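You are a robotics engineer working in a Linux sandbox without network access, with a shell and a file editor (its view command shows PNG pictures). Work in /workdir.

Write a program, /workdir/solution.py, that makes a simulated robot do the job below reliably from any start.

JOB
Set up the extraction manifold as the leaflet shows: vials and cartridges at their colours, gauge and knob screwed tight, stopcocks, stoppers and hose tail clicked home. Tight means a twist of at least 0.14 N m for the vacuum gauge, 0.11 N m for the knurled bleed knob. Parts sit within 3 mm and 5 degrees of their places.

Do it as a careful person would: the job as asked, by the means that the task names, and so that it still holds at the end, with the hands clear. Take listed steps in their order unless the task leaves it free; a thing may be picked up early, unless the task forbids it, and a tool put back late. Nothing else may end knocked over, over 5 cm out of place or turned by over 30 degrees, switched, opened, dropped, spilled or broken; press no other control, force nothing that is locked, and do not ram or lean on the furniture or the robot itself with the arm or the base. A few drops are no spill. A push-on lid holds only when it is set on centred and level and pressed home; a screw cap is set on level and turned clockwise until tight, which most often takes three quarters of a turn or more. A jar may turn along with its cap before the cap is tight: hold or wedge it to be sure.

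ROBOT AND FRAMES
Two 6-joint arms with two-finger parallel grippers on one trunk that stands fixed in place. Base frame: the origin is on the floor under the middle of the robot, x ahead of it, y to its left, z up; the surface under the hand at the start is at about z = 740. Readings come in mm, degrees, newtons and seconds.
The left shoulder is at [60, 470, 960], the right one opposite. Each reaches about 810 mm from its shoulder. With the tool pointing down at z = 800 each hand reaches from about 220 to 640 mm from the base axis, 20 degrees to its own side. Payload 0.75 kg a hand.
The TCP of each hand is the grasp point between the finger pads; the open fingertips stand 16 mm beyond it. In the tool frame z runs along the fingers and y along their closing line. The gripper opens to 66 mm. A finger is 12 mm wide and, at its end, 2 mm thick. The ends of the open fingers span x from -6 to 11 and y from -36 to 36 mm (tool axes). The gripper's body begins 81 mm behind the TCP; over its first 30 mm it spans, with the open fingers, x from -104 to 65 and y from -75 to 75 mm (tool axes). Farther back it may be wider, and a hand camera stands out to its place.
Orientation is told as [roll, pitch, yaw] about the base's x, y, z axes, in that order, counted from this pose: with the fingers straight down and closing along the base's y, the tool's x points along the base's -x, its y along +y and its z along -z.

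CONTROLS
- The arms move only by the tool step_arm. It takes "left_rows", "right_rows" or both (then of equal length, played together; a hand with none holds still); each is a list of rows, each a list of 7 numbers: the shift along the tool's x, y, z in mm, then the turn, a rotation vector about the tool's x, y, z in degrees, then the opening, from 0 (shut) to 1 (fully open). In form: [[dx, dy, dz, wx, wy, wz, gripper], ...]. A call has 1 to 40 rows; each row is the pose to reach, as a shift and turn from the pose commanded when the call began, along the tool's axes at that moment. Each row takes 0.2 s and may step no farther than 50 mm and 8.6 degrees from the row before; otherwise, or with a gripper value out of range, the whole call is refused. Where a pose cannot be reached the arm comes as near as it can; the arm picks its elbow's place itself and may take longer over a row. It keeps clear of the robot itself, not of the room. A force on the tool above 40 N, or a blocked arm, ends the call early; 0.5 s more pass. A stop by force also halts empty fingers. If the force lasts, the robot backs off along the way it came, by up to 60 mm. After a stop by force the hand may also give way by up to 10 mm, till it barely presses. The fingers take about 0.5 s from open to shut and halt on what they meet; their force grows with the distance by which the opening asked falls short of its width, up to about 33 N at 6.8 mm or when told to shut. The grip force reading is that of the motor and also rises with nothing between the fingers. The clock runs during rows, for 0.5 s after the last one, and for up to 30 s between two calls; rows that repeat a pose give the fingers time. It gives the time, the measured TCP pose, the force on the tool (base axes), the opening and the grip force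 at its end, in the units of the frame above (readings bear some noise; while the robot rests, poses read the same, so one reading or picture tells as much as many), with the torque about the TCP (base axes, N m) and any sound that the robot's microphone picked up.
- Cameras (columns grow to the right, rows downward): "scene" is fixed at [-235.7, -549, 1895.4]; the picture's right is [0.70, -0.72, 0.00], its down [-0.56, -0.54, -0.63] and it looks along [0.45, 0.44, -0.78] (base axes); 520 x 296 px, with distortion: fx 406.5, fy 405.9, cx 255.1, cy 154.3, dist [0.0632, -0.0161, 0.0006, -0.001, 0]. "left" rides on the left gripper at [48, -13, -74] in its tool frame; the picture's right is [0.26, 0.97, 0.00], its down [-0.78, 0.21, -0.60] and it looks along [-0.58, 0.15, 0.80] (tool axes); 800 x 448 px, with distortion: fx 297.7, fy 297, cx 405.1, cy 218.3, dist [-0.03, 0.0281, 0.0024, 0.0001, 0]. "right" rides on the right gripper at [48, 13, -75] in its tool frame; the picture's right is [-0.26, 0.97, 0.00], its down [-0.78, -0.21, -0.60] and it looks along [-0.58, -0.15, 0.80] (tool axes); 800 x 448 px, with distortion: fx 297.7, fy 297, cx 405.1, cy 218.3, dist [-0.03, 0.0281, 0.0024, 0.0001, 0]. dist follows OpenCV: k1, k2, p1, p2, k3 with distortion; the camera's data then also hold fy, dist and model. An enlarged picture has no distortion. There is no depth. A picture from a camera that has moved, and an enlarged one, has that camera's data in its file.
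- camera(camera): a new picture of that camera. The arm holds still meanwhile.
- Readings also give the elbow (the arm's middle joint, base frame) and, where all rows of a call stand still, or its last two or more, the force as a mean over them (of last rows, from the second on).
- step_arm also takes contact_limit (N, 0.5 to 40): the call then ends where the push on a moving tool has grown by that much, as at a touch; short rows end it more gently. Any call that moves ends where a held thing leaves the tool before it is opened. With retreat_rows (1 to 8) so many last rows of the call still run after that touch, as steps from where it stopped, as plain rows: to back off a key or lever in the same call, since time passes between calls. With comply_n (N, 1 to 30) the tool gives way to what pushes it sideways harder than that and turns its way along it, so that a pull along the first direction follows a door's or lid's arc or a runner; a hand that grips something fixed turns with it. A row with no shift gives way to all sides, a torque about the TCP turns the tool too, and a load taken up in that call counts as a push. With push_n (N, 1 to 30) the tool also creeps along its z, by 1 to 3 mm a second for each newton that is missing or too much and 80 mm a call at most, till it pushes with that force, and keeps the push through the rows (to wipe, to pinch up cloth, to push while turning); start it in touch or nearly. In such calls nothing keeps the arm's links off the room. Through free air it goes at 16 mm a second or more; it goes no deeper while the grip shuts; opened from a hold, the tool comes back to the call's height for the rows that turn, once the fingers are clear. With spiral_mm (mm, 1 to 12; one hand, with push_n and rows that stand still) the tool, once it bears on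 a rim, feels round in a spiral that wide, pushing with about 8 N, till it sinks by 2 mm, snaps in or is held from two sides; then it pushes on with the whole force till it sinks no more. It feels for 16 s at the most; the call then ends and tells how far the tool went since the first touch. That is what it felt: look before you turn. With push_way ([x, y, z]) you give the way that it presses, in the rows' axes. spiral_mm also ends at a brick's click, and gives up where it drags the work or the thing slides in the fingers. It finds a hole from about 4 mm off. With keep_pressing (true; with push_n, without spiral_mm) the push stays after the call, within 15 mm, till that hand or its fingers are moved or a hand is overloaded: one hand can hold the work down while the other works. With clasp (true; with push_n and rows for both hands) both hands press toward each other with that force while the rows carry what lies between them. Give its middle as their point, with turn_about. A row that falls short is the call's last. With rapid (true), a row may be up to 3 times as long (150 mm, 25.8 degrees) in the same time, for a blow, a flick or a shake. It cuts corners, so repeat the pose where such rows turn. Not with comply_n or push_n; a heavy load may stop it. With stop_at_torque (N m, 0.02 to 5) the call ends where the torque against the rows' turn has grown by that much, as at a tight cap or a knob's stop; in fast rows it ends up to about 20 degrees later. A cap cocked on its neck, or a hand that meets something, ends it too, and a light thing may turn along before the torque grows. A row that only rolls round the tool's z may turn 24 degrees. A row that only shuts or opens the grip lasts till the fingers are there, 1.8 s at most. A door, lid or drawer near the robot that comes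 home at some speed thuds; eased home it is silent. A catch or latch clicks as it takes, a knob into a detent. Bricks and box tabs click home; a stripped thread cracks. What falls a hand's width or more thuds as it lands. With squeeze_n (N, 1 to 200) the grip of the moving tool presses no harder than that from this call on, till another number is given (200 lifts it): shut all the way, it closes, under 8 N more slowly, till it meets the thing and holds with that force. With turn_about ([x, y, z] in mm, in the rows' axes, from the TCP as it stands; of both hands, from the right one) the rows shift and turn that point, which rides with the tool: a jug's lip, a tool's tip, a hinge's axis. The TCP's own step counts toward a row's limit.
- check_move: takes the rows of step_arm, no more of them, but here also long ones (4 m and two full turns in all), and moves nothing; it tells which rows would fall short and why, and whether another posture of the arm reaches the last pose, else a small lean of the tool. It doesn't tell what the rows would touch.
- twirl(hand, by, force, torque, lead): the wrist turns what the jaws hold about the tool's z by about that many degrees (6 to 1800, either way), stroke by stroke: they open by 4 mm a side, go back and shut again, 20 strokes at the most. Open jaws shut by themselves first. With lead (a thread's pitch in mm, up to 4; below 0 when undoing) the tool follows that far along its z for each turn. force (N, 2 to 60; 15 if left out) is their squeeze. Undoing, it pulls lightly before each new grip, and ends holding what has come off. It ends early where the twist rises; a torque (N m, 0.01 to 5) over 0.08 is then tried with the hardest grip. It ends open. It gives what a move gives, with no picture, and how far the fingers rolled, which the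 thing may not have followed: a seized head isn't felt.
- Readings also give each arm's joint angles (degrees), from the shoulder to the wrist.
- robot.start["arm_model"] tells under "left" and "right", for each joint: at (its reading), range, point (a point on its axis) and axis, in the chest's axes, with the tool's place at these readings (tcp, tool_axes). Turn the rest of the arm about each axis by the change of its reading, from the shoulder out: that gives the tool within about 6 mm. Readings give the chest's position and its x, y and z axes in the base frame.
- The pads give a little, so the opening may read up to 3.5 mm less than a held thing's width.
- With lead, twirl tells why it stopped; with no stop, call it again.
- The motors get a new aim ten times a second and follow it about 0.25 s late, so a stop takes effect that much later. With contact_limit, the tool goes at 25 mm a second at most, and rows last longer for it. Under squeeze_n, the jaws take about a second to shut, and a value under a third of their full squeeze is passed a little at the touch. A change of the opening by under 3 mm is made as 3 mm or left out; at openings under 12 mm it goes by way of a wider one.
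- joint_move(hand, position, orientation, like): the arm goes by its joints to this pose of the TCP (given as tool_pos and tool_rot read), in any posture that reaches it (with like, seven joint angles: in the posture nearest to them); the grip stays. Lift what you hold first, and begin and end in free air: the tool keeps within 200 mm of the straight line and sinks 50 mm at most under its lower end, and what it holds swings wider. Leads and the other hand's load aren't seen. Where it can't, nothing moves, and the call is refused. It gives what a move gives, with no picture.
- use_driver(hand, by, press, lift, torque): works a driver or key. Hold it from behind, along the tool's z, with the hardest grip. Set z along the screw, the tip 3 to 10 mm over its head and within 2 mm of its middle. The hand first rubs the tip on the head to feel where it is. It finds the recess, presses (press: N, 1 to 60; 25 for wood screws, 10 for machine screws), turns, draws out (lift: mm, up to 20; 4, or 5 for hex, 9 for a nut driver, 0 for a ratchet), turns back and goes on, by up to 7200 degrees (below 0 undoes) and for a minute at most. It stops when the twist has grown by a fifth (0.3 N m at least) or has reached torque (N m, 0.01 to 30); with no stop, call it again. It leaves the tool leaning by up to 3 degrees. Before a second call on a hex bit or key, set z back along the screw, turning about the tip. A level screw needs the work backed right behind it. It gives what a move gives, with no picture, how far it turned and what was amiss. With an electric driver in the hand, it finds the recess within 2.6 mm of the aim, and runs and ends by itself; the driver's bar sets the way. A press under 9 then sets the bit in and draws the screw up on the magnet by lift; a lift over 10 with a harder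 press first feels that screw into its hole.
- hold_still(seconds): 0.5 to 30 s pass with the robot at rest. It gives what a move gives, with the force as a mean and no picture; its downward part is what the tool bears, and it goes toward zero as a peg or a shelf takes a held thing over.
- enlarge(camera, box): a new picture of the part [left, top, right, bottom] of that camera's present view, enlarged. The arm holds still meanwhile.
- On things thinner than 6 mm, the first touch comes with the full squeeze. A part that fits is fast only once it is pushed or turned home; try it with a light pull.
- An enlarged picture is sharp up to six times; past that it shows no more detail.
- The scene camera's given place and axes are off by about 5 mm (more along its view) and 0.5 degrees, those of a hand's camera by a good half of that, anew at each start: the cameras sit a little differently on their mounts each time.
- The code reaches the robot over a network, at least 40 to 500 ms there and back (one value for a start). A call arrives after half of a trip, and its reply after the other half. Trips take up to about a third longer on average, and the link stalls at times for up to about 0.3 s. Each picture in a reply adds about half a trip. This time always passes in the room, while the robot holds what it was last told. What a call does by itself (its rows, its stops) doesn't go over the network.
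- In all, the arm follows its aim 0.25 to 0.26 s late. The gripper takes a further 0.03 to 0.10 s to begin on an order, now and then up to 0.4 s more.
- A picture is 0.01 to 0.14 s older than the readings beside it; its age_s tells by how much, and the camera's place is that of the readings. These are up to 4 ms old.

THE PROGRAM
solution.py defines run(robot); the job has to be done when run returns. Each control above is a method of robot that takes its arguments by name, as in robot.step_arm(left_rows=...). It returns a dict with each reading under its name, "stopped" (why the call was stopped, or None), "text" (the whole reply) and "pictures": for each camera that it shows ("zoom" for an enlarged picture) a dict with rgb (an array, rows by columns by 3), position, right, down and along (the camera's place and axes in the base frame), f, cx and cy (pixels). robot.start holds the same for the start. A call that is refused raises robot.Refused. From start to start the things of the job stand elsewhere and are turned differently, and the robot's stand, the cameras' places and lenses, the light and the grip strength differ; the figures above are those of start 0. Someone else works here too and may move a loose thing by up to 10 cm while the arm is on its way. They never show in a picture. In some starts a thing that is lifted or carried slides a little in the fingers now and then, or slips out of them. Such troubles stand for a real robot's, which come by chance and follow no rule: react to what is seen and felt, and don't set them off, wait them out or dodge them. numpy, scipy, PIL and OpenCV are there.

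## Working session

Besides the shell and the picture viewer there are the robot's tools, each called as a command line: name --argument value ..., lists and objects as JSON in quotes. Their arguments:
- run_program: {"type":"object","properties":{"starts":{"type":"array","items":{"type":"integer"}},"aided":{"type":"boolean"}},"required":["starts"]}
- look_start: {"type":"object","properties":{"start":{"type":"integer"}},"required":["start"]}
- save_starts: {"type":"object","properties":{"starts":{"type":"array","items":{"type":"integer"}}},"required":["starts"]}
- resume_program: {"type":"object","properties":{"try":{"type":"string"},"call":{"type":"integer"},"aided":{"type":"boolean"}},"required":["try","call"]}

Start 0 reads:
time_s: 0.0
left_tool_pos: [339.9, 99.7, 1036.5]
left_tool_rot: [0.5, 0.4, 0.0]
left_contact_force: [0.8, -0.8, 1.3]
left_torque: [0.03, 0.01, -0.02]
left_width: 65.9
left_grasp_force: 0.1
left_joint angles: [52.9, 21.9, 0.0, 64.3, 0.0, 94.5, 52.9]
left_elbow: [160.9, 337.1, 1215.9]
right_tool_pos: [270.7, -103.4, 1087.1]
right_tool_rot: [-0.7, 0.2, 0.0]
right_contact_force: [0.3, 0.6, -0.2]
right_torque: [0.01, 0.03, 0.01]
right_width: 65.9
right_grasp_force: 0.1
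right_joint angles: [60.1, 13.8, 0.0, 66.8, -0.1, 100.2, 60.1]
right_elbow: [124.0, -358.0, 1237.0]
chest position: [0.1, -0.1, 960.0]
chest axes: [[1.0, 0.0, 0.0], [0.0, 1.0, 0.0], [0.0, 0.0, 1.0]]
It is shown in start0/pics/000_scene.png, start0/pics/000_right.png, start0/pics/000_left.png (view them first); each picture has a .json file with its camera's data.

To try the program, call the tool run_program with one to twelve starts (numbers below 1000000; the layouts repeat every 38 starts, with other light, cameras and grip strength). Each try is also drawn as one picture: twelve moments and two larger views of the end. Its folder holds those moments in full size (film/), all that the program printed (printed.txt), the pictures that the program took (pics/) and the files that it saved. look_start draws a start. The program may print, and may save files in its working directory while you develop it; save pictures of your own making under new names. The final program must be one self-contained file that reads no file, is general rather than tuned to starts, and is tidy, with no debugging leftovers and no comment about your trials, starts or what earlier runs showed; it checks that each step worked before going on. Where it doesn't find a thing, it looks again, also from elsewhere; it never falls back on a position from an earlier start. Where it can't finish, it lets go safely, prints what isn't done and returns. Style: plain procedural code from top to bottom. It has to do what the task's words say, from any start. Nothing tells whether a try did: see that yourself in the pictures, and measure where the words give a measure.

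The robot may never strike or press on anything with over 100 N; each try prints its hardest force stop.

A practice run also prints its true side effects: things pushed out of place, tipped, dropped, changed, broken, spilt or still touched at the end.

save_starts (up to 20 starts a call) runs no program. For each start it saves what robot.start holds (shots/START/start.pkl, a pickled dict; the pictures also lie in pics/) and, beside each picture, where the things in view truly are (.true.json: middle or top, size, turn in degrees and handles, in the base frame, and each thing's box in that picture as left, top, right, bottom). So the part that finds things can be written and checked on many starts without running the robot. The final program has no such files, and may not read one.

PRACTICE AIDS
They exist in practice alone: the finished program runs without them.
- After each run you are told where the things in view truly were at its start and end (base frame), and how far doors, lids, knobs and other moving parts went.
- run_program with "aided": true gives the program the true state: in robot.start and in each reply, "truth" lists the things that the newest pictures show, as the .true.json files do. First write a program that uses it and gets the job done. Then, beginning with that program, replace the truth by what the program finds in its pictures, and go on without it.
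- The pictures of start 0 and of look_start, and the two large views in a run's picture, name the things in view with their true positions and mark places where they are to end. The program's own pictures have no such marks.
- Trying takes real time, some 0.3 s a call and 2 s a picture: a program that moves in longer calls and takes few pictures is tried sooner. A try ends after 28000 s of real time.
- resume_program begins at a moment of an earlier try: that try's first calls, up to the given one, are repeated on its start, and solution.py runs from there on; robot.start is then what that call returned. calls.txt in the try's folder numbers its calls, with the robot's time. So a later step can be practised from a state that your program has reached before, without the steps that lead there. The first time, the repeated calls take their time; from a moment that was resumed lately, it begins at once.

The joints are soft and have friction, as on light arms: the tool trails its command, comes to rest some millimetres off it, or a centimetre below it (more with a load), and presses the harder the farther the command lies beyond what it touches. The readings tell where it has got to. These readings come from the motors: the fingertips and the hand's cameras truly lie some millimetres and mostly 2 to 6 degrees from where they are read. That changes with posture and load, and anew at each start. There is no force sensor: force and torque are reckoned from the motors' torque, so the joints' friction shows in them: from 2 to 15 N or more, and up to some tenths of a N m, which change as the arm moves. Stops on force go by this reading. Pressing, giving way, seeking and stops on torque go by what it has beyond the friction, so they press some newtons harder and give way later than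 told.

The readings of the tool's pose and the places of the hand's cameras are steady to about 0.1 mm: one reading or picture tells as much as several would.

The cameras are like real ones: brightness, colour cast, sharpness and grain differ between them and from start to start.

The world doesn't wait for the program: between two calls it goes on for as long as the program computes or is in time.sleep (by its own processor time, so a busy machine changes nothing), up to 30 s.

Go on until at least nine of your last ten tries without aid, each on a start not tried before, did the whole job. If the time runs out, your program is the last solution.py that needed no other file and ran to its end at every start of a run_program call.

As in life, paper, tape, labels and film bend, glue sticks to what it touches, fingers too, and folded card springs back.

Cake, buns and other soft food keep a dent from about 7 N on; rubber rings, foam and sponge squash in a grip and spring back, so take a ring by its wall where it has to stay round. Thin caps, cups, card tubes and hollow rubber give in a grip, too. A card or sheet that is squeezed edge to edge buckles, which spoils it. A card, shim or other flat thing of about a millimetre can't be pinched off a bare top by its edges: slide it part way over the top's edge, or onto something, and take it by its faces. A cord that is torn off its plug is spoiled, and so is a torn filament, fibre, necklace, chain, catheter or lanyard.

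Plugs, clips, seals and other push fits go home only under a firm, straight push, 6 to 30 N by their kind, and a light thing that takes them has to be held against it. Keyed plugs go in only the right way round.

```bash
cd /workdir; ls -laR . | head -50; cat start0/pics/*.json; nproc; free -g; python3 -V; pip list 2>/dev/null
```

```text
.:
total 16
drwxr-xr-x  4 agent agent 4096 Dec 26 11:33 .
drwxr-xr-x 22 root  root  4096 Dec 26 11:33 ..
drwxr-xr-x  2 agent agent 4096 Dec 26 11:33 pics
drwxr-xr-x  3 agent agent 4096 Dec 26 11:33 start0

./pics:
total 8
drwxr-xr-x 2 agent agent 4096 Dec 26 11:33 .
drwxr-xr-x 4 agent agent 4096 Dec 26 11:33 ..

./start0:
total 12
drwxr-xr-x 3 agent agent 4096 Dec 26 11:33 .
drwxr-xr-x 4 agent agent 4096 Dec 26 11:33 ..
drwxr-xr-x 2 agent agent 4096 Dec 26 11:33 pics

./start0/pics:
total 1124
drwxr-xr-x 2 agent agent   4096 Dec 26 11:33 .
drwxr-xr-x 3 agent agent   4096 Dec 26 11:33 ..
-rw-r--r-- 1 agent agent    270 Jan  1  1970 000_left.json
-rw-r--r-- 1 agent agent 489964 Jan  1  1970 000_left.png
-rw-r--r-- 1 agent agent    272 Jan  1  1970 000_right.json
-rw-r--r-- 1 agent agent 393583 Jan  1  1970 000_right.png
-rw-r--r-- 1 agent agent    276 Jan  1  1970 000_scene.json
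-rw-r--r-- 1 agent agent 238719 Jan  1  1970 000_scene.png
{"position": [292.5, 86.2, 1111.0], "right": [-0.256, 0.9666, 0.0095], "down": [0.7806, 0.2009, 0.5919], "along": [0.5703, 0.1589, -0.8059], "f": 297.7, "cx": 405.1, "cy": 218.3, "fy": 297.0, "dist": [-0.03, 0.0281, 0.0024, 0.0001, 0], "model": "radial", "age_s": 0.024}{"position": [222.4, -91.8, 1161.6], "right": [0.2554, 0.9667, -0.0129], "down": [0.7793, -0.1978, 0.5946], "along": [0.5723, -0.162, -0.8039], "f": 297.7, "cx": 405.1, "cy": 218.3, "fy": 297.0, "dist": [-0.03, 0.0281, 0.0024, 0.0001, 0], "model": "radial", "age_s": 0.04}{"position": [-235.7, -549.0, 1895.4], "right": [0.6984, -0.7157, 0.0], "down": [-0.5568, -0.5432, -0.6284], "along": [0.4498, 0.4389, -0.7779], "f": 406.5, "cx": 255.1, "cy": 154.3, "fy": 405.9, "dist": [0.0632, -0.0161, 0.0006, -0.001, 0], "model": "radial", "age_s": 0.049}2
               total        used        free      shared  buff/cache   available
Mem:               3           0           3           0           0           3
Swap:              0           0           0
Python 3.13.15
```

View /workdir/start0/pics/000_scene.png

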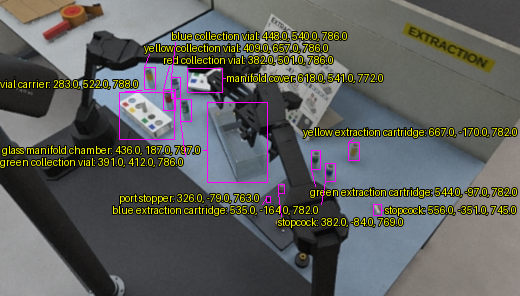

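View /workdir/start0/pics/000_right.png

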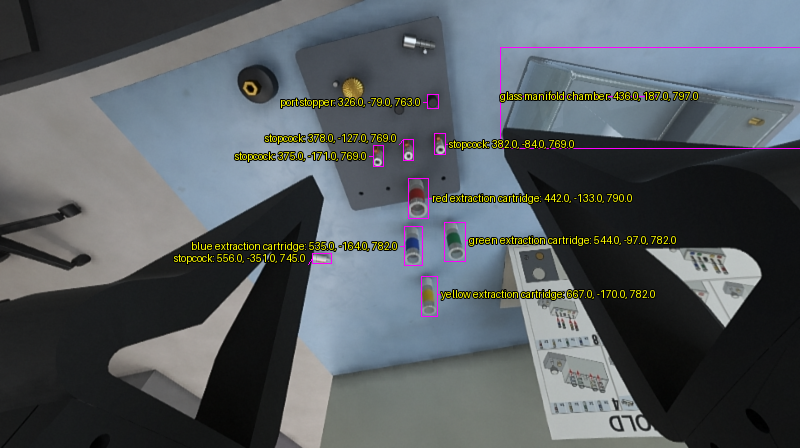

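View /workdir/start0/pics/000_left.png

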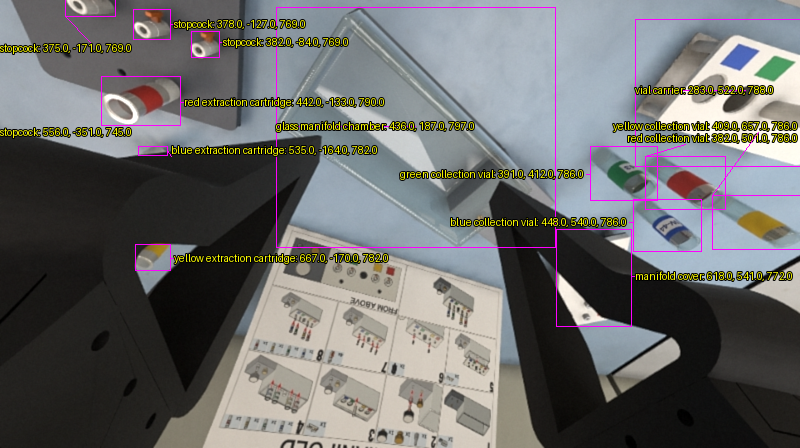

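save_starts --starts '[0,1,2,3,4,5,6,7,8,9,10,11,12,13,14,15,16,17,18,19]'

```text
shots/0: start.pkl, pics/000_scene.true.json, pics/000_right.true.json, pics/000_left.true.json
shots/1: start.pkl, pics/000_scene.true.json, pics/000_right.true.json, pics/000_left.true.json
shots/2: start.pkl, pics/000_scene.true.json, pics/000_right.true.json, pics/000_left.true.json
shots/3: start.pkl, pics/000_scene.true.json, pics/000_right.true.json, pics/000_left.true.json
shots/4: start.pkl, pics/000_scene.true.json, pics/000_right.true.json, pics/000_left.true.json
shots/5: start.pkl, pics/000_scene.true.json, pics/000_right.true.json, pics/000_left.true.json
shots/6: start.pkl, pics/000_scene.true.json, pics/000_right.true.json, pics/000_left.true.json
shots/7: start.pkl, pics/000_scene.true.json, pics/000_right.true.json, pics/000_left.true.json
shots/8: start.pkl, pics/000_scene.true.json, pics/000_right.true.json, pics/000_left.true.json
shots/9: start.pkl, pics/000_scene.true.json, pics/000_right.true.json, pics/000_left.true.json
shots/10: start.pkl, pics/000_scene.true.json, pics/000_right.true.json, pics/000_left.true.json
shots/11: start.pkl, pics/000_scene.true.json, pics/000_right.true.json, pics/000_left.true.json
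shots/12: start.pkl, pics/000_scene.true.json, pics/000_right.true.json, pics/000_left.true.json
shots/13: start.pkl, pics/000_scene.true.json, pics/000_right.true.json, pics/000_left.true.json
shots/14: start.pkl, pics/000_scene.true.json, pics/000_right.true.json, pics/000_left.true.json
shots/15: start.pkl, pics/000_scene.true.json, pics/000_right.true.json, pics/000_left.true.json
shots/16: start.pkl, pics/000_scene.true.json, pics/000_right.true.json, pics/000_left.true.json
shots/17: start.pkl, pics/000_scene.true.json, pics/000_right.true.json, pics/000_left.true.json
shots/18: start.pkl, pics/000_scene.true.json, pics/000_right.true.json, pics/000_left.true.json
shots/19: start.pkl, pics/000_scene.true.json, pics/000_right.true.json, pics/000_left.true.json
```

look_start --start 1

```text
time_s: 0.0
left_tool_pos: [332.0, 122.0, 982.6]
left_tool_rot: [0.4, 0.4, 0.0]
left_contact_force: [0.4, -0.3, 0.3]
left_torque: [0.01, -0.06, 0.0]
left_width: 66.0
left_grasp_force: 0.0
left_joint angles: [51.9, 17.5, 0.0, 81.3, 0.2, 81.8, 51.9]
left_elbow: [151.1, 353.9, 1228.0]
right_tool_pos: [376.5, -182.3, 1016.8]
right_tool_rot: [-0.6, 0.6, 0.1]
right_contact_force: [0.3, 1.6, -0.4]
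right_torque: [0.05, -0.02, 0.01]
right_width: 66.0
right_grasp_force: 0.0
right_joint angles: [42.3, 14.2, 0.0, 79.5, 0.0, 87.1, 42.2]
right_elbow: [157.0, -382.2, 1236.0]
chest position: [0.2, 0.1, 960.1]
chest axes: [[1.0, -0.0002, 0.0], [0.0002, 1.0, 0.0], [0.0, 0.0, 1.0]]
pictures: runs/002_start1/pics/000_scene.png, runs/002_start1/pics/000_right.png, runs/002_start1/pics/000_left.png
```

```bash
cd /workdir; cat shots/0/pics/*.true.json; python3 -c "
import pickle
d=pickle.load(open('shots/0/start.pkl','rb'))
for k,v in d.items():
    if k=='pictures':
        for c,p in v.items(): print(c,{a:(b if a!='rgb' else b.shape) for a,b in p.items()})
    else: print(k,':',v)
"; python3 -c "import cv2,scipy,numpy,PIL;print(cv2.__version__,scipy.__version__,numpy.__version__,PIL.__version__)"; python3 -c "import torch"; python3 -c "import sklearn"; python3 -c "import matplotlib"; which gcc g++ cc; df -h /workdir
```

```text
{"time_s": 0.0, "things": [{"name": "glass manifold chamber", "centre": [436.0, 187.0, 797.0], "size": [348.0, 110.0, 115.0], "yaw": 65.0, "tilt": 0, "foot_top_z": [740.0, 855.0], "box": [276, 7, 555, 247]}, {"name": "vial carrier", "centre": [283.0, 522.0, 788.0], "size": [220.0, 90.0, 96.0], "yaw": -91.0, "tilt": 0, "foot_top_z": [740.0, 836.0], "box": [635, 19, 856, 166]}, {"name": "manifold cover", "centre": [618.0, 541.0, 772.0], "size": [240.0, 110.0, 64.0], "yaw": -147.0, "tilt": 0, "foot_top_z": [740.0, 804.0], "box": [556, 229, 631, 326]}, {"name": "red collection vial", "centre": [382.0, 501.0, 786.0], "size": [28.0, 28.0, 92.0], "yaw": 145.0, "tilt": 0, "foot_top_z": [740.0, 832.0], "box": [645, 156, 725, 209]}, {"name": "red extraction cartridge", "centre": [442.0, -133.0, 790.0], "size": [27.0, 27.0, 85.0], "yaw": -95.0, "tilt": 0, "foot_top_z":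 [748.0, 833.0], "box": [101, 76, 180, 125]}, {"name": "yellow collection vial", "centre": [409.0, 657.0, 786.0], "size": [28.0, 28.0, 92.0], "yaw": 171.0, "tilt": 0, "foot_top_z": [740.0, 832.0], "box": [712, 195, 804, 249]}, {"name": "yellow extraction cartridge", "centre": [667.0, -170.0, 782.0], "size": [27.0, 27.0, 85.0], "yaw": 42.0, "tilt": 0, "foot_top_z": [740.0, 825.0], "box": [135, 244, 170, 270]}, {"name": "green collection vial", "centre": [391.0, 412.0, 786.0], "size": [28.0, 28.0, 92.0], "yaw": -88.0, "tilt": 0, "foot_top_z": [740.0, 832.0], "box": [590, 146, 657, 200]}, {"name": "green extraction cartridge", "centre": [544.0, -97.0, 782.0], "size": [27.0, 27.0, 85.0], "yaw": -31.0, "tilt": 0, "foot_top_z": [740.0, 825.0]}, {"name": "blue collection vial", "centre": [448.0, 540.0, 786.0], "size": [28.0, 28.0, 92.0], "yaw": -27.0, "tilt": 0, "foot_top_z": [740.0, 832.0], "box": [633, 199, 701, 251]}, {"name": "blue extraction cartridge", "centre": [535.0, -164.0, 782.0], "size": [27.0, 27.0, 85.0], "yaw": -137.0, "tilt": 0, "foot_top_z": [740.0, 825.0], "box": [138, 146, 167, 155]}, {"name": "stopcock", "centre": [382.0, -84.0, 769.0], "size": [12.0, 20.0, 38.0], "yaw": -95.0, "tilt": 0, "foot_top_z": [750.0, 788.0], "box": [191, 31, 219, 57]}, {"name": "stopcock", "centre": [378.0, -127.0, 769.0], "size": [12.0, 20.0, 38.0], "yaw": -95.0, "tilt": 0, "foot_top_z": [750.0, 788.0], "box": [133, 9, 170, 39]}, {"name": "stopcock", "centre": [375.0, -171.0, 769.0], "size": [12.0, 20.0, 38.0], "yaw": -95.0, "tilt": 0, "foot_top_z": [750.0, 788.0], "box": [65, -18, 115, 16]}, {"name": "stopcock", "centre": [556.0, -351.0, 745.0], "size": [12.0, 20.0, 38.0], "yaw": -31.0, "tilt": 90, "foot_top_z": [737.0, 753.0], "box": [-35, 116, -8, 131]}, {"name": "port stopper",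 "centre": [326.0, -79.0, 763.0], "size": [13.0, 13.0, 26.0], "yaw": -95.0, "tilt": 0, "foot_top_z": [750.0, 776.0]}]}{"time_s": 0.0, "things": [{"name": "glass manifold chamber", "centre": [436.0, 187.0, 797.0], "size": [348.0, 110.0, 115.0], "yaw": 65.0, "tilt": 0, "foot_top_z": [740.0, 855.0], "box": [500, 47, 814, 148]}, {"name": "vial carrier", "centre": [283.0, 522.0, 788.0], "size": [220.0, 90.0, 96.0], "yaw": -91.0, "tilt": 0, "foot_top_z": [740.0, 836.0]}, {"name": "manifold cover", "centre": [618.0, 541.0, 772.0], "size": [240.0, 110.0, 64.0], "yaw": -147.0, "tilt": 0, "foot_top_z": [740.0, 804.0]}, {"name": "red collection vial", "centre": [382.0, 501.0, 786.0], "size": [28.0, 28.0, 92.0], "yaw": 145.0, "tilt": 0, "foot_top_z": [740.0, 832.0]}, {"name": "red extraction cartridge", "centre": [442.0, -133.0, 790.0], "size": [27.0, 27.0, 85.0], "yaw": -95.0, "tilt": 0, "foot_top_z": [748.0, 833.0], "box": [408, 178, 428, 218]}, {"name": "yellow collection vial", "centre": [409.0, 657.0, 786.0], "size": [28.0, 28.0, 92.0], "yaw": 171.0, "tilt": 0, "foot_top_z": [740.0, 832.0]}, {"name": "yellow extraction cartridge", "centre": [667.0, -170.0, 782.0], "size": [27.0, 27.0, 85.0], "yaw": 42.0, "tilt": 0, "foot_top_z": [740.0, 825.0], "box": [421, 276, 437, 316]}, {"name": "green collection vial", "centre": [391.0, 412.0, 786.0], "size": [28.0, 28.0, 92.0], "yaw": -88.0, "tilt": 0, "foot_top_z": [740.0, 832.0]}, {"name": "green extraction cartridge", "centre": [544.0, -97.0, 782.0], "size": [27.0, 27.0, 85.0], "yaw": -31.0, "tilt": 0, "foot_top_z": [740.0, 825.0], "box": [444, 222, 465, 261]}, {"name": "blue collection vial", "centre": [448.0, 540.0, 786.0], "size": [28.0, 28.0, 92.0], "yaw": -27.0, "tilt": 0, "foot_top_z": [740.0, 832.0]}, {"name": "blue extraction cartridge",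 "centre": [535.0, -164.0, 782.0], "size": [27.0, 27.0, 85.0], "yaw": -137.0, "tilt": 0, "foot_top_z": [740.0, 825.0], "box": [404, 226, 422, 265]}, {"name": "stopcock", "centre": [382.0, -84.0, 769.0], "size": [12.0, 20.0, 38.0], "yaw": -95.0, "tilt": 0, "foot_top_z": [750.0, 788.0], "box": [434, 133, 445, 154]}, {"name": "stopcock", "centre": [378.0, -127.0, 769.0], "size": [12.0, 20.0, 38.0], "yaw": -95.0, "tilt": 0, "foot_top_z": [750.0, 788.0], "box": [403, 139, 413, 160]}, {"name": "stopcock", "centre": [375.0, -171.0, 769.0], "size": [12.0, 20.0, 38.0], "yaw": -95.0, "tilt": 0, "foot_top_z": [750.0, 788.0], "box": [373, 145, 383, 166]}, {"name": "stopcock", "centre": [556.0, -351.0, 745.0], "size": [12.0, 20.0, 38.0], "yaw": -31.0, "tilt": 90, "foot_top_z": [737.0, 753.0], "box": [312, 253, 331, 263]}, {"name": "port stopper", "centre": [326.0, -79.0, 763.0], "size": [13.0, 13.0, 26.0], "yaw": -95.0, "tilt": 0, "foot_top_z": [750.0, 776.0], "box": [427, 94, 438, 108]}]}{"time_s": 0.0, "things": [{"name": "glass manifold chamber", "centre": [436.0, 187.0, 797.0], "size": [348.0, 110.0, 115.0], "yaw": 65.0, "tilt": 0, "foot_top_z": [740.0, 855.0], "box": [207, 102, 267, 182]}, {"name": "vial carrier", "centre": [283.0, 522.0, 788.0], "size": [220.0, 90.0, 96.0], "yaw": -91.0, "tilt": 0, "foot_top_z": [740.0, 836.0], "box": [119, 92, 174, 139]}, {"name": "manifold cover", "centre": [618.0, 541.0, 772.0], "size": [240.0, 110.0, 64.0], "yaw": -147.0, "tilt": 0, "foot_top_z": [740.0, 804.0], "box": [187, 68, 222, 92]}, {"name": "red collection vial", "centre": [382.0, 501.0, 786.0], "size": [28.0, 28.0, 92.0], "yaw": 145.0, "tilt": 0, "foot_top_z": [740.0, 832.0], "box": [163, 89, 175, 110]}, {"name": "red extraction cartridge", "centre": [442.0, -133.0, 790.0], "size":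 [27.0, 27.0, 85.0], "yaw": -95.0, "tilt": 0, "foot_top_z": [748.0, 833.0]}, {"name": "yellow collection vial", "centre": [409.0, 657.0, 786.0], "size": [28.0, 28.0, 92.0], "yaw": 171.0, "tilt": 0, "foot_top_z": [740.0, 832.0], "box": [144, 67, 155, 89]}, {"name": "yellow extraction cartridge", "centre": [667.0, -170.0, 782.0], "size": [27.0, 27.0, 85.0], "yaw": 42.0, "tilt": 0, "foot_top_z": [740.0, 825.0], "box": [348, 142, 359, 160]}, {"name": "green collection vial", "centre": [391.0, 412.0, 786.0], "size": [28.0, 28.0, 92.0], "yaw": -88.0, "tilt": 0, "foot_top_z": [740.0, 832.0], "box": [180, 99, 191, 121]}, {"name": "green extraction cartridge", "centre": [544.0, -97.0, 782.0], "size": [27.0, 27.0, 85.0], "yaw": -31.0, "tilt": 0, "foot_top_z": [740.0, 825.0], "box": [311, 150, 320, 169]}, {"name": "blue collection vial", "centre": [448.0, 540.0, 786.0], "size": [28.0, 28.0, 92.0], "yaw": -27.0, "tilt": 0, "foot_top_z": [740.0, 832.0], "box": [171, 77, 180, 98]}, {"name": "blue extraction cartridge", "centre": [535.0, -164.0, 782.0], "size": [27.0, 27.0, 85.0], "yaw": -137.0, "tilt": 0, "foot_top_z": [740.0, 825.0], "box": [325, 163, 335, 181]}, {"name": "stopcock", "centre": [382.0, -84.0, 769.0], "size": [12.0, 20.0, 38.0], "yaw": -95.0, "tilt": 0, "foot_top_z": [750.0, 788.0], "box": [278, 184, 284, 193]}, {"name": "stopcock", "centre": [378.0, -127.0, 769.0], "size": [12.0, 20.0, 38.0], "yaw": -95.0, "tilt": 0, "foot_top_z": [750.0, 788.0]}, {"name": "stopcock", "centre": [375.0, -171.0, 769.0], "size": [12.0, 20.0, 38.0], "yaw": -95.0, "tilt": 0, "foot_top_z": [750.0, 788.0]}, {"name": "stopcock", "centre": [556.0, -351.0, 745.0], "size": [12.0, 20.0, 38.0], "yaw": -31.0, "tilt": 90, "foot_top_z": [737.0, 753.0], "box": [373, 204, 381, 215]}, {"name": "port stopper",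 "centre": [326.0, -79.0, 763.0], "size": [13.0, 13.0, 26.0], "yaw": -95.0, "tilt": 0, "foot_top_z": [750.0, 776.0], "box": [266, 196, 270, 202]}]}stopped : None
text : time_s: 0.0
left_tool_pos: [339.9, 99.7, 1036.5]
left_tool_rot: [0.5, 0.4, 0.0]
left_contact_force: [0.8, -0.8, 1.3]
left_torque: [0.03, 0.01, -0.02]
left_width: 65.9
left_grasp_force: 0.1
left_joint angles: [52.9, 21.9, 0.0, 64.3, 0.0, 94.5, 52.9]
left_elbow: [160.9, 337.1, 1215.9]
right_tool_pos: [270.7, -103.4, 1087.1]
right_tool_rot: [-0.7, 0.2, 0.0]
right_contact_force: [0.3, 0.6, -0.2]
right_torque: [0.01, 0.03, 0.01]
right_width: 65.9
right_grasp_force: 0.1
right_joint angles: [60.1, 13.8, 0.0, 66.8, -0.1, 100.2, 60.1]
right_elbow: [124.0, -358.0, 1237.0]
chest position: [0.1, -0.1, 960.0]
chest axes: [[1.0, 0.0, 0.0], [0.0, 1.0, 0.0], [0.0, 0.0, 1.0]]
time_s : 0.0
left_tool_pos : [339.9, 99.7, 1036.5]
left_tool_rot : [0.5, 0.4, 0.0]
left_contact_force : [0.8, -0.8, 1.3]
left_torque : [0.03, 0.01, -0.02]
left_width : 65.9
left_grasp_force : 0.1
left_joint angles : [52.9, 21.9, 0.0, 64.3, 0.0, 94.5, 52.9]
left_elbow : [160.9, 337.1, 1215.9]
right_tool_pos : [270.7, -103.4, 1087.1]
right_tool_rot : [-0.7, 0.2, 0.0]
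right_contact_force : [0.3, 0.6, -0.2]
right_torque : [0.01, 0.03, 0.01]
right_width : 65.9
right_grasp_force : 0.1
right_joint angles : [60.1, 13.8, 0.0, 66.8, -0.1, 100.2, 60.1]
right_elbow : [124.0, -358.0, 1237.0]
chest position : [0.1, -0.1, 960.0]
chest axes : [[1.0, 0.0, 0.0], [0.0, 1.0, 0.0], [0.0, 0.0, 1.0]]
scene {'position': array([-235.7, -549. , 1895.4]), 'right': array([ 0.6984, -0.7157,  0.    ]), 'down': array([-0.5568, -0.5432, -0.6284]), 'along': array([ 0.4498,  0.4389, -0.7779]), 'f': 406.5, 'cx': 255.1, 'cy': 154.3, 'fy': 405.9, 'dist': array([ 0.0632, -0.0161,  0.0006, -0.001 ,  0.    ]), 'model': 'radial', 'age_s': 0.049, 'rgb': (296, 520, 3)}
right {'position': array([ 222.4,  -91.8, 1161.6]), 'right': array([ 0.2554,  0.9667, -0.0129]), 'down': array([ 0.7793, -0.1978,  0.5946]), 'along': array([ 0.5723, -0.162 , -0.8039]), 'f': 297.7, 'cx': 405.1, 'cy': 218.3, 'fy': 297.0, 'dist': array([-0.03  ,  0.0281,  0.0024,  0.0001,  0.    ]), 'model': 'radial', 'age_s': 0.04, 'rgb': (448, 800, 3)}
left {'position': array([ 292.5,   86.2, 1111. ]), 'right': array([-0.256 ,  0.9666,  0.0095]), 'down': array([0.7806, 0.2009, 0.5919]), 'along': array([ 0.5703,  0.1589, -0.8059]), 'f': 297.7, 'cx': 405.1, 'cy': 218.3, 'fy': 297.0, 'dist': array([-0.03  ,  0.0281,  0.0024,  0.0001,  0.    ]), 'model': 'radial', 'age_s': 0.024, 'rgb': (448, 800, 3)}
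arm_model : {'left': {'at': [52.89, 21.89, 0.0, 64.25, 0.05, 94.48, 52.85], 'range': [[-175.0, 175.0], [-104.0, 70.0], [0.0, 0.0], [2.0, 178.0], [-175.0, 175.0], [-105.0, 126.0], [-175.0, 175.0]], 'point': [[60.0, 470.0, -48.0], [60.0, 470.0, 0.0], [60.0, 470.0, 0.0], [160.8, 336.7, 256.2], [281.2, 177.6, 269.6], [341.4, 98.0, 276.3], [340.6, 98.9, 171.6]], 'axis': [[0.0, 0.0, -1.0], [0.7975, 0.6033, 0.0], [0.0, 0.0, 0.0], [0.7975, 0.6033, 0.0], [-0.6019, 0.7957, -0.0672], [0.7976, 0.6032, -0.0008], [0.0073, -0.0083, 0.9999]], 'slides': [False, False, False, False, False, False, False], 'tcp': [340.0, 99.7, 76.6], 'tool_axes': [[-1.0, 0.0, 0.0065], [0.0, 1.0, 0.0083], [-0.0065, 0.0083, -0.9999]]}, 'right': {'at': [60.13, 13.76, 0.0, 66.75, -0.07, 100.2, 60.05], 'range': [[-175.0, 175.0], [-104.0, 70.0], [0.0, 0.0], [2.0, 178.0], [-175.0, 175.0], [-105.0, 126.0], [-175.0, 175.0]], 'point': [[60.0, -470.0, -48.1], [60.0, -470.0, 0.0], [60.0, -470.0, 0.0], [124.3, -358.0, 277.2], [222.6, -186.9, 310.2], [271.7, -101.4, 326.7], [271.2, -102.6, 221.9]], 'axis': [[0.0, 0.0, 1.0], [-0.8672, 0.498, 0.0], [0.0, 0.0, 0.0], [-0.8672, 0.498, 0.0], [0.4912, 0.8553, 0.1649], [-0.8671, 0.4982, -0.0012], [-0.0051, -0.0114, -0.9999]], 'slides': [False, False, False, False, False, False, False], 'tcp': [270.7, -103.6, 127.0], 'tool_axes': [[-1.0, -0.0004, 0.0043], [-0.0004, 0.9999, -0.0114], [-0.0043, -0.0114, -0.9999]]}}
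4.12.0 1.16.1 2.3.5 12.3.0
Filesystem      Size  Used Avail Use% Mounted on
/dev/vda        252G  1.4G   80G   2% /Traceback (most recent call last):
  File "<string>", line 1, in <module>
    import torch
ModuleNotFoundError: No module named 'torch'
Traceback (most recent call last):
  File "<string>", line 1, in <module>
    import sklearn
ModuleNotFoundError: No module named 'sklearn'
Traceback (most recent call last):
  File "<string>", line 1, in <module>
    import matplotlib
ModuleNotFoundError: No module named 'matplotlib'
which: no gcc in (/usr/local/sbin:/usr/local/bin:/usr/sbin:/usr/bin:/sbin:/bin)
which: no g++ in (/usr/local/sbin:/usr/local/bin:/usr/sbin:/usr/bin:/sbin:/bin)
which: no cc in (/usr/local/sbin:/usr/local/bin:/usr/sbin:/usr/bin:/sbin:/bin)
```

View /workdir/runs/002_start1/pics/000_scene.png

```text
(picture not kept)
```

View /workdir/runs/002_start1/pics/000_left.png

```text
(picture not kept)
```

View /workdir/runs/002_start1/pics/000_right.png

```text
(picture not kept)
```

save_starts --starts '[20,21,22,23,24,25,26,27,28,29,30,31,32,33,34,35,36,37]'

```text
shots/20: start.pkl, pics/000_scene.true.json, pics/000_right.true.json, pics/000_left.true.json
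shots/21: start.pkl, pics/000_scene.true.json, pics/000_right.true.json, pics/000_left.true.json
shots/22: start.pkl, pics/000_scene.true.json, pics/000_right.true.json, pics/000_left.true.json
shots/23: start.pkl, pics/000_scene.true.json, pics/000_right.true.json, pics/000_left.true.json
shots/24: start.pkl, pics/000_scene.true.json, pics/000_right.true.json, pics/000_left.true.json
shots/25: start.pkl, pics/000_scene.true.json, pics/000_right.true.json, pics/000_left.true.json
shots/26: start.pkl, pics/000_scene.true.json, pics/000_right.true.json, pics/000_left.true.json
shots/27: start.pkl, pics/000_scene.true.json, pics/000_right.true.json, pics/000_left.true.json
shots/28: start.pkl, pics/000_scene.true.json, pics/000_right.true.json, pics/000_left.true.json
shots/29: start.pkl, pics/000_scene.true.json, pics/000_right.true.json, pics/000_left.true.json
shots/30: start.pkl, pics/000_scene.true.json, pics/000_right.true.json, pics/000_left.true.json
shots/31: start.pkl, pics/000_scene.true.json, pics/000_right.true.json, pics/000_left.true.json
shots/32: start.pkl, pics/000_scene.true.json, pics/000_right.true.json, pics/000_left.true.json
shots/33: start.pkl, pics/000_scene.true.json, pics/000_right.true.json, pics/000_left.true.json
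shots/34: start.pkl, pics/000_scene.true.json, pics/000_right.true.json, pics/000_left.true.json
shots/35: start.pkl, pics/000_scene.true.json, pics/000_right.true.json, pics/000_left.true.json
shots/36: start.pkl, pics/000_scene.true.json, pics/000_right.true.json, pics/000_left.true.json
shots/37: start.pkl, pics/000_scene.true.json, pics/000_right.true.json, pics/000_left.true.json
```

```bash
cd /workdir; mkdir -p tools v; cat > tools/mont.py <<'E'
import sys,cv2,numpy as np
def mont(ims,cols,w=None,labels=None):
    if w: ims=[cv2.resize(i,(w,int(i.shape[0]*w/i.shape[1])),interpolation=cv2.INTER_AREA if w<i.shape[1] else cv2.INTER_CUBIC) for i in ims]
    H=max(i.shape[0] for i in ims);W=max(i.shape[1] for i in ims)
    rows=(len(ims)+cols-1)//cols
    o=np.zeros((rows*H,cols*W,3),np.uint8)
    for k,i in enumerate(ims):
        r,c=divmod(k,cols);o[r*H:r*H+i.shape[0],c*W:c*W+i.shape[1]]=i
        if labels: cv2.putText(o,str(labels[k]),(c*W+3,r*H+16),0,0.55,(0,255,255),2)
    return o
if __name__=='__main__':
    out,cols,w=sys.argv[1],int(sys.argv[2]),int(sys.argv[3])
    fs=sys.argv[4:]
    cv2.imwrite(out,mont([cv2.imread(f) for f in fs],cols,w or None,[f.replace('runs/','').replace('/pics','').replace('shots/','')[-28:-4] for f in fs]))
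E
python3 tools/mont.py v/a.png 3 640 shots/{0,1,2,3,4,5,6,7,8,9,10,11}/pics/000_scene.png
python3 - <<'E'
import json
for s in range(20):
    t=json.load(open(f'shots/{s}/pics/000_scene.true.json'))['things']
    print('---',s)
    for o in t: print('  ',o['name'],o['centre'],o['size'],o['yaw'],o['tilt'],{k:v for k,v in o.items() if k not in('name','centre','size','yaw','tilt','box','foot_top_z')})
    if s>5:break
E
```

```text
--- 0
   glass manifold chamber [436.0, 187.0, 797.0] [348.0, 110.0, 115.0] 65.0 0 {}
   vial carrier [283.0, 522.0, 788.0] [220.0, 90.0, 96.0] -91.0 0 {}
   manifold cover [618.0, 541.0, 772.0] [240.0, 110.0, 64.0] -147.0 0 {}
   red collection vial [382.0, 501.0, 786.0] [28.0, 28.0, 92.0] 145.0 0 {}
   red extraction cartridge [442.0, -133.0, 790.0] [27.0, 27.0, 85.0] -95.0 0 {}
   yellow collection vial [409.0, 657.0, 786.0] [28.0, 28.0, 92.0] 171.0 0 {}
   yellow extraction cartridge [667.0, -170.0, 782.0] [27.0, 27.0, 85.0] 42.0 0 {}
   green collection vial [391.0, 412.0, 786.0] [28.0, 28.0, 92.0] -88.0 0 {}
   green extraction cartridge [544.0, -97.0, 782.0] [27.0, 27.0, 85.0] -31.0 0 {}
   blue collection vial [448.0, 540.0, 786.0] [28.0, 28.0, 92.0] -27.0 0 {}
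   blue extraction cartridge [535.0, -164.0, 782.0] [27.0, 27.0, 85.0] -137.0 0 {}
   stopcock [382.0, -84.0, 769.0] [12.0, 20.0, 38.0] -95.0 0 {}
   stopcock [378.0, -127.0, 769.0] [12.0, 20.0, 38.0] -95.0 0 {}
   stopcock [375.0, -171.0, 769.0] [12.0, 20.0, 38.0] -95.0 0 {}
   stopcock [556.0, -351.0, 745.0] [12.0, 20.0, 38.0] -31.0 90 {}
   port stopper [326.0, -79.0, 763.0] [13.0, 13.0, 26.0] -95.0 0 {}
--- 1
   glass manifold chamber [346.0, 165.0, 797.0] [348.0, 110.0, 115.0] -83.0 0 {}
   vial carrier [287.0, 511.0, 788.0] [220.0, 90.0, 96.0] -86.0 0 {}
   manifold cover [609.0, 613.0, 772.0] [240.0, 110.0, 64.0] 117.0 0 {}
   red collection vial [443.0, 475.0, 786.0] [28.0, 28.0, 92.0] -54.0 0 {}
   red extraction cartridge [498.0, -140.0, 790.0] [27.0, 27.0, 85.0] -89.0 0 {}
   yellow collection vial [385.0, 661.0, 786.0] [28.0, 28.0, 92.0] -34.0 0 {}
   yellow extraction cartridge [635.0, -130.0, 782.0] [27.0, 27.0, 85.0] -35.0 0 {}
   green collection vial [559.0, 246.0, 786.0] [28.0, 28.0, 92.0] 150.0 0 {}
   green extraction cartridge [577.0, 87.0, 782.0] [27.0, 27.0, 85.0] -126.0 0 {}
   blue collection vial [449.0, 592.0, 786.0] [28.0, 28.0, 92.0] 26.0 0 {}
   stopcock [392.0, -38.0, 745.0] [12.0, 20.0, 38.0] 75.0 90 {}
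   stopcock [434.0, -141.0, 769.0] [12.0, 20.0, 38.0] -89.0 0 {}
   stopcock [435.0, -185.0, 769.0] [12.0, 20.0, 38.0] -89.0 0 {}
   stopcock [525.0, -320.0, 745.0] [12.0, 20.0, 38.0] 90.0 90 {}
   port stopper [377.0, -99.0, 763.0] [13.0, 13.0, 26.0] -89.0 0 {}
   port stopper [378.0, -143.0, 763.0] [13.0, 13.0, 26.0] -89.0 0 {}
--- 2
   glass manifold chamber [484.0, 82.0, 797.0] [348.0, 110.0, 115.0] -112.0 0 {}
   vial carrier [285.0, 332.0, 788.0] [220.0, 90.0, 96.0] -98.0 0 {}
   manifold cover [630.0, 462.0, 772.0] [240.0, 110.0, 64.0] 167.0 0 {}
   red collection vial [518.0, 335.0, 786.0] [28.0, 28.0, 92.0] -68.0 0 {}
   red extraction cartridge [608.0, -142.0, 782.0] [27.0, 27.0, 85.0] -15.0 0 {}
   yellow collection vial [444.0, 568.0, 786.0] [28.0, 28.0, 92.0] 79.0 0 {}
   yellow extraction cartridge [534.0, -410.0, 782.0] [27.0, 27.0, 85.0] 90.0 0 {}
   green collection vial [424.0, 349.0, 786.0] [28.0, 28.0, 92.0] -74.0 0 {}
   green extraction cartridge [552.0, -137.0, 782.0] [27.0, 27.0, 85.0] -115.0 0 {}
   blue collection vial [409.0, 438.0, 786.0] [28.0, 28.0, 92.0] 78.0 0 {}
   blue extraction cartridge [584.0, -193.0, 782.0] [27.0, 27.0, 85.0] -150.0 0 {}
   stopcock [398.0, -153.0, 745.0] [12.0, 20.0, 38.0] 91.0 90 {}
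   stopcock [441.0, -233.0, 769.0] [12.0, 20.0, 38.0] -90.0 0 {}
   stopcock [441.0, -277.0, 769.0] [12.0, 20.0, 38.0] -90.0 0 {}
   stopcock [445.0, -423.0, 745.0] [12.0, 20.0, 38.0] 163.0 90 {}
   port stopper [385.0, -189.0, 763.0] [13.0, 13.0, 26.0] -90.0 0 {}
--- 3
   glass manifold chamber [492.0, 68.0, 797.0] [348.0, 110.0, 115.0] -90.0 0 {}
   vial carrier [264.0, 417.0, 788.0] [220.0, 90.0, 96.0] -91.0 0 {}
   manifold cover [642.0, 477.0, 772.0] [240.0, 110.0, 64.0] -173.0 0 {}
   red collection vial [402.0, 388.0, 786.0] [28.0, 28.0, 92.0] -64.0 0 {}
   red extraction cartridge [693.0, -208.0, 782.0] [27.0, 27.0, 85.0] 168.0 0 {}
   yellow collection vial [499.0, 579.0, 786.0] [28.0, 28.0, 92.0] -174.0 0 {}
   yellow extraction cartridge [505.0, -321.0, 790.0] [27.0, 27.0, 85.0] -90.0 0 {}
   green collection vial [314.0, 215.0, 786.0] [28.0, 28.0, 92.0] -116.0 0 {}
   green extraction cartridge [369.0, -40.0, 782.0] [27.0, 27.0, 85.0] 47.0 0 {}
   blue collection vial [369.0, 464.0, 786.0] [28.0, 28.0, 92.0] -93.0 0 {}
   blue extraction cartridge [610.0, -245.0, 782.0] [27.0, 27.0, 85.0] -176.0 0 {}
   stopcock [406.0, -123.0, 745.0] [12.0, 20.0, 38.0] 179.0 90 {}
   stopcock [441.0, -233.0, 769.0] [12.0, 20.0, 38.0] -90.0 0 {}
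   stopcock [441.0, -277.0, 769.0] [12.0, 20.0, 38.0] -90.0 0 {}
   stopcock [428.0, -414.0, 745.0] [12.0, 20.0, 38.0] -10.0 90 {}
   port stopper [385.0, -189.0, 763.0] [13.0, 13.0, 26.0] -90.0 0 {}
--- 4
   glass manifold chamber [455.0, 171.0, 797.0] [348.0, 110.0, 115.0] 97.0 0 {}
   vial carrier [271.0, 500.0, 788.0] [220.0, 90.0, 96.0] -85.0 0 {}
   manifold cover [642.0, 546.0, 772.0] [240.0, 110.0, 64.0] 13.0 0 {}
   red collection vial [423.0, 508.0, 786.0] [28.0, 28.0, 92.0] -165.0 0 {}
   red extraction cartridge [505.0, -133.0, 790.0] [27.0, 27.0, 85.0] -90.0 0 {}
   yellow collection vial [411.0, 678.0, 786.0] [28.0, 28.0, 92.0] 178.0 0 {}
   yellow extraction cartridge [638.0, -208.0, 782.0] [27.0, 27.0, 85.0] -132.0 0 {}
   green collection vial [460.0, 436.0, 786.0] [28.0, 28.0, 92.0] 110.0 0 {}
   green extraction cartridge [482.0, -41.0, 782.0] [27.0, 27.0, 85.0] 76.0 0 {}
   blue collection vial [447.0, 620.0, 786.0] [28.0, 28.0, 92.0] 93.0 0 {}
   blue extraction cartridge [505.0, -177.0, 790.0] [27.0, 27.0, 85.0] -90.0 0 {}
   stopcock [336.0, 28.0, 745.0] [12.0, 20.0, 38.0] 161.0 90 {}
   stopcock [441.0, -133.0, 769.0] [12.0, 20.0, 38.0] -90.0 0 {}
   stopcock [441.0, -177.0, 769.0] [12.0, 20.0, 38.0] -90.0 0 {}
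   stopcock [441.0, -221.0, 769.0] [12.0, 20.0, 38.0] -90.0 0 {}
   port stopper [385.0, -89.0, 763.0] [13.0, 13.0, 26.0] -90.0 0 {}
--- 5
   glass manifold chamber [464.0, 98.0, 797.0] [348.0, 110.0, 115.0] -118.0 0 {}
   vial carrier [285.0, 434.0, 788.0] [220.0, 90.0, 96.0] -97.0 0 {}
   manifold cover [647.0, 490.0, 772.0] [240.0, 110.0, 64.0] -170.0 0 {}
   red collection vial [297.0, 267.0, 786.0] [28.0, 28.0, 92.0] -102.0 0 {}
   red extraction cartridge [607.0, -168.0, 782.0] [27.0, 27.0, 85.0] 174.0 0 {}
   yellow collection vial [454.0, 536.0, 786.0] [28.0, 28.0, 92.0] 55.0 0 {}
   yellow extraction cartridge [505.0, -321.0, 790.0] [27.0, 27.0, 85.0] -90.0 0 {}
   green collection vial [448.0, 378.0, 786.0] [28.0, 28.0, 92.0] 116.0 0 {}
   green extraction cartridge [563.0, -118.0, 782.0] [27.0, 27.0, 85.0] 134.0 0 {}
   blue collection vial [385.0, 371.0, 786.0] [28.0, 28.0, 92.0] 151.0 0 {}
   blue extraction cartridge [546.0, -282.0, 782.0] [27.0, 27.0, 85.0] 82.0 0 {}
   stopcock [499.0, -113.0, 745.0] [12.0, 20.0, 38.0] 67.0 90 {}
   stopcock [441.0, -233.0, 769.0] [12.0, 20.0, 38.0] -90.0 0 {}
   stopcock [441.0, -277.0, 769.0] [12.0, 20.0, 38.0] -90.0 0 {}
   stopcock [456.0, -394.0, 745.0] [12.0, 20.0, 38.0] -83.0 90 {}
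   port stopper [385.0, -233.0, 763.0] [13.0, 13.0, 26.0] -90.0 0 {}
--- 6
   glass manifold chamber [451.0, 72.0, 797.0] [348.0, 110.0, 115.0] 153.0 0 {}
   vial carrier [280.0, 450.0, 788.0] [220.0, 90.0, 96.0] -81.0 0 {}
   manifold cover [612.0, 487.0, 772.0] [240.0, 110.0, 64.0] -143.0 0 {}
   red collection vial [407.0, 364.0, 786.0] [28.0, 28.0, 92.0] 168.0 0 {}
   red extraction cartridge [445.0, -240.0, 790.0] [27.0, 27.0, 85.0] -68.0 0 {}
   yellow collection vial [448.0, 539.0, 786.0] [28.0, 28.0, 92.0] -137.0 0 {}
   yellow extraction cartridge [620.0, -225.0, 782.0] [27.0, 27.0, 85.0] 88.0 0 {}
   green collection vial [431.0, 262.0, 786.0] [28.0, 28.0, 92.0] -50.0 0 {}
   green extraction cartridge [564.0, -171.0, 782.0] [27.0, 27.0, 85.0] 76.0 0 {}
   blue collection vial [378.0, 444.0, 786.0] [28.0, 28.0, 92.0] -86.0 0 {}
   blue extraction cartridge [462.0, -281.0, 790.0] [27.0, 27.0, 85.0] -68.0 0 {}
   stopcock [468.0, -114.0, 745.0] [12.0, 20.0, 38.0] 11.0 90 {}
   stopcock [386.0, -264.0, 769.0] [12.0, 20.0, 38.0] -68.0 0 {}
   stopcock [402.0, -305.0, 769.0] [12.0, 20.0, 38.0] -68.0 0 {}
   stopcock [396.0, -404.0, 745.0] [12.0, 20.0, 38.0] -157.0 90 {}
   port stopper [317.0, -244.0, 763.0] [13.0, 13.0, 26.0] -68.0 0 {}
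```

View /workdir/v/a.png

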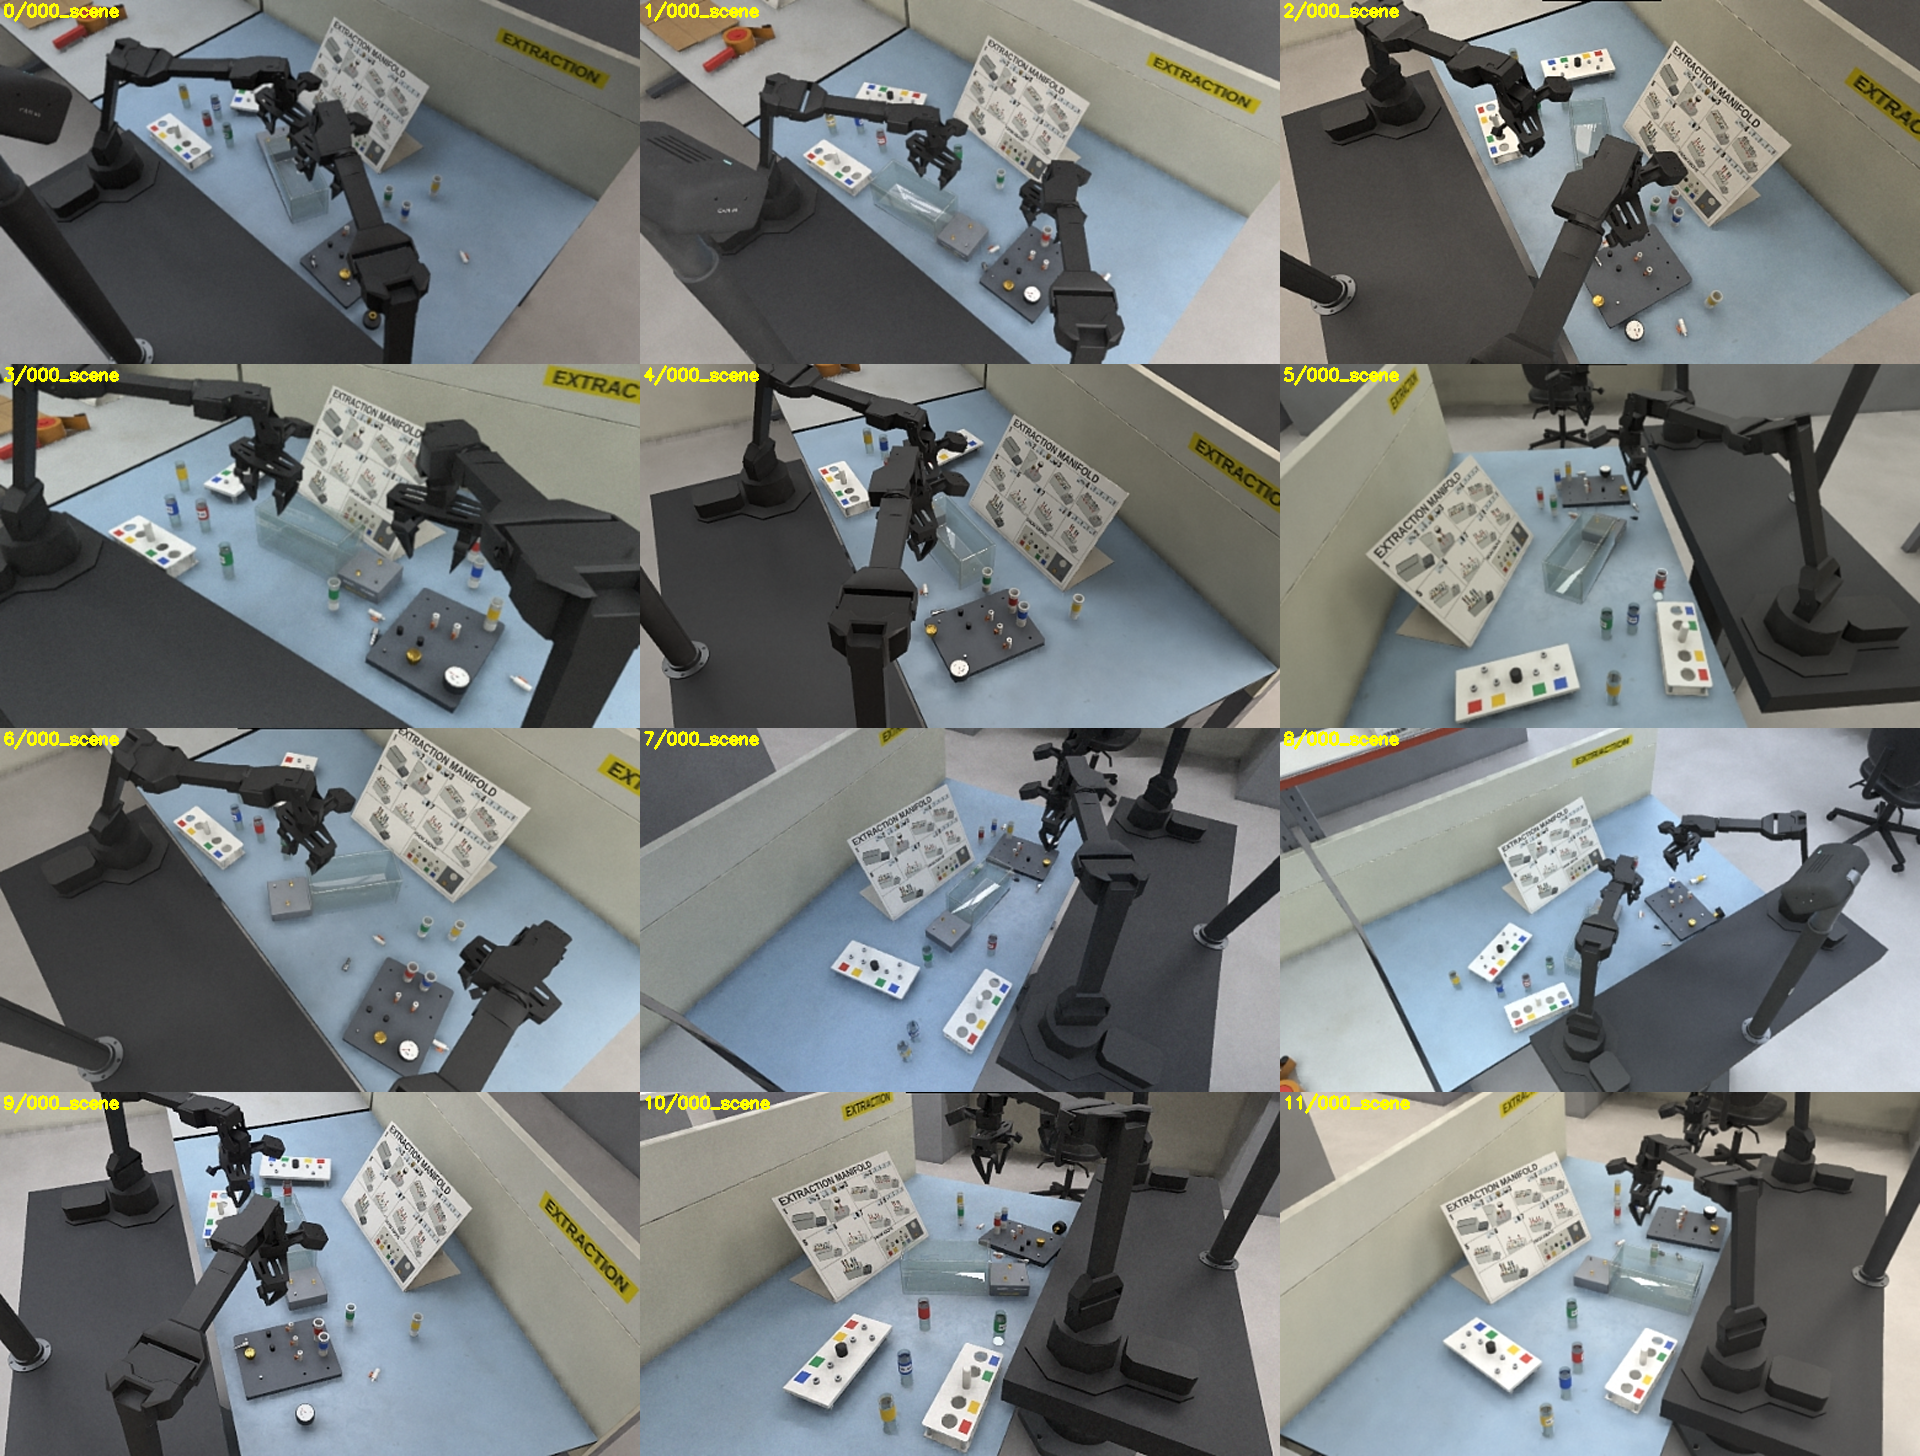

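```bash
cd /workdir; cat > solution.py <<'E'
import numpy as np, os, time
from scipy.spatial.transform import Rotation as Rot
def run(robot):
    print(os.getcwd(), os.listdir('.'), os.path.exists('/workdir/tools'))
    print(dir(robot))
    print(robot.start.get('truth'))
    r=robot.joint_move(hand='right',position=[300,-330,1050],orientation=[0,0,0])
    print(r['text'])
    r=robot.joint_move(hand='left',position=[470,80,1060],orientation=[0,-35,0])
    print(r['text'])
    r=robot.camera(camera='left')
    print(r['text'], r.keys())
    for box in ([200,0,600,224],[200,112,600,336],[250,0,450,112],[400,0,600,112],[250,100,450,212],[400,100,600,212]):
        r=robot.enlarge(camera='left',box=box)
        print({k:(v if k!='rgb' else v.shape) for k,v in r['pictures']['zoom'].items()})
    r=robot.camera(camera='scene')
    print(r['text'])
E
```

```text
(no output)
```

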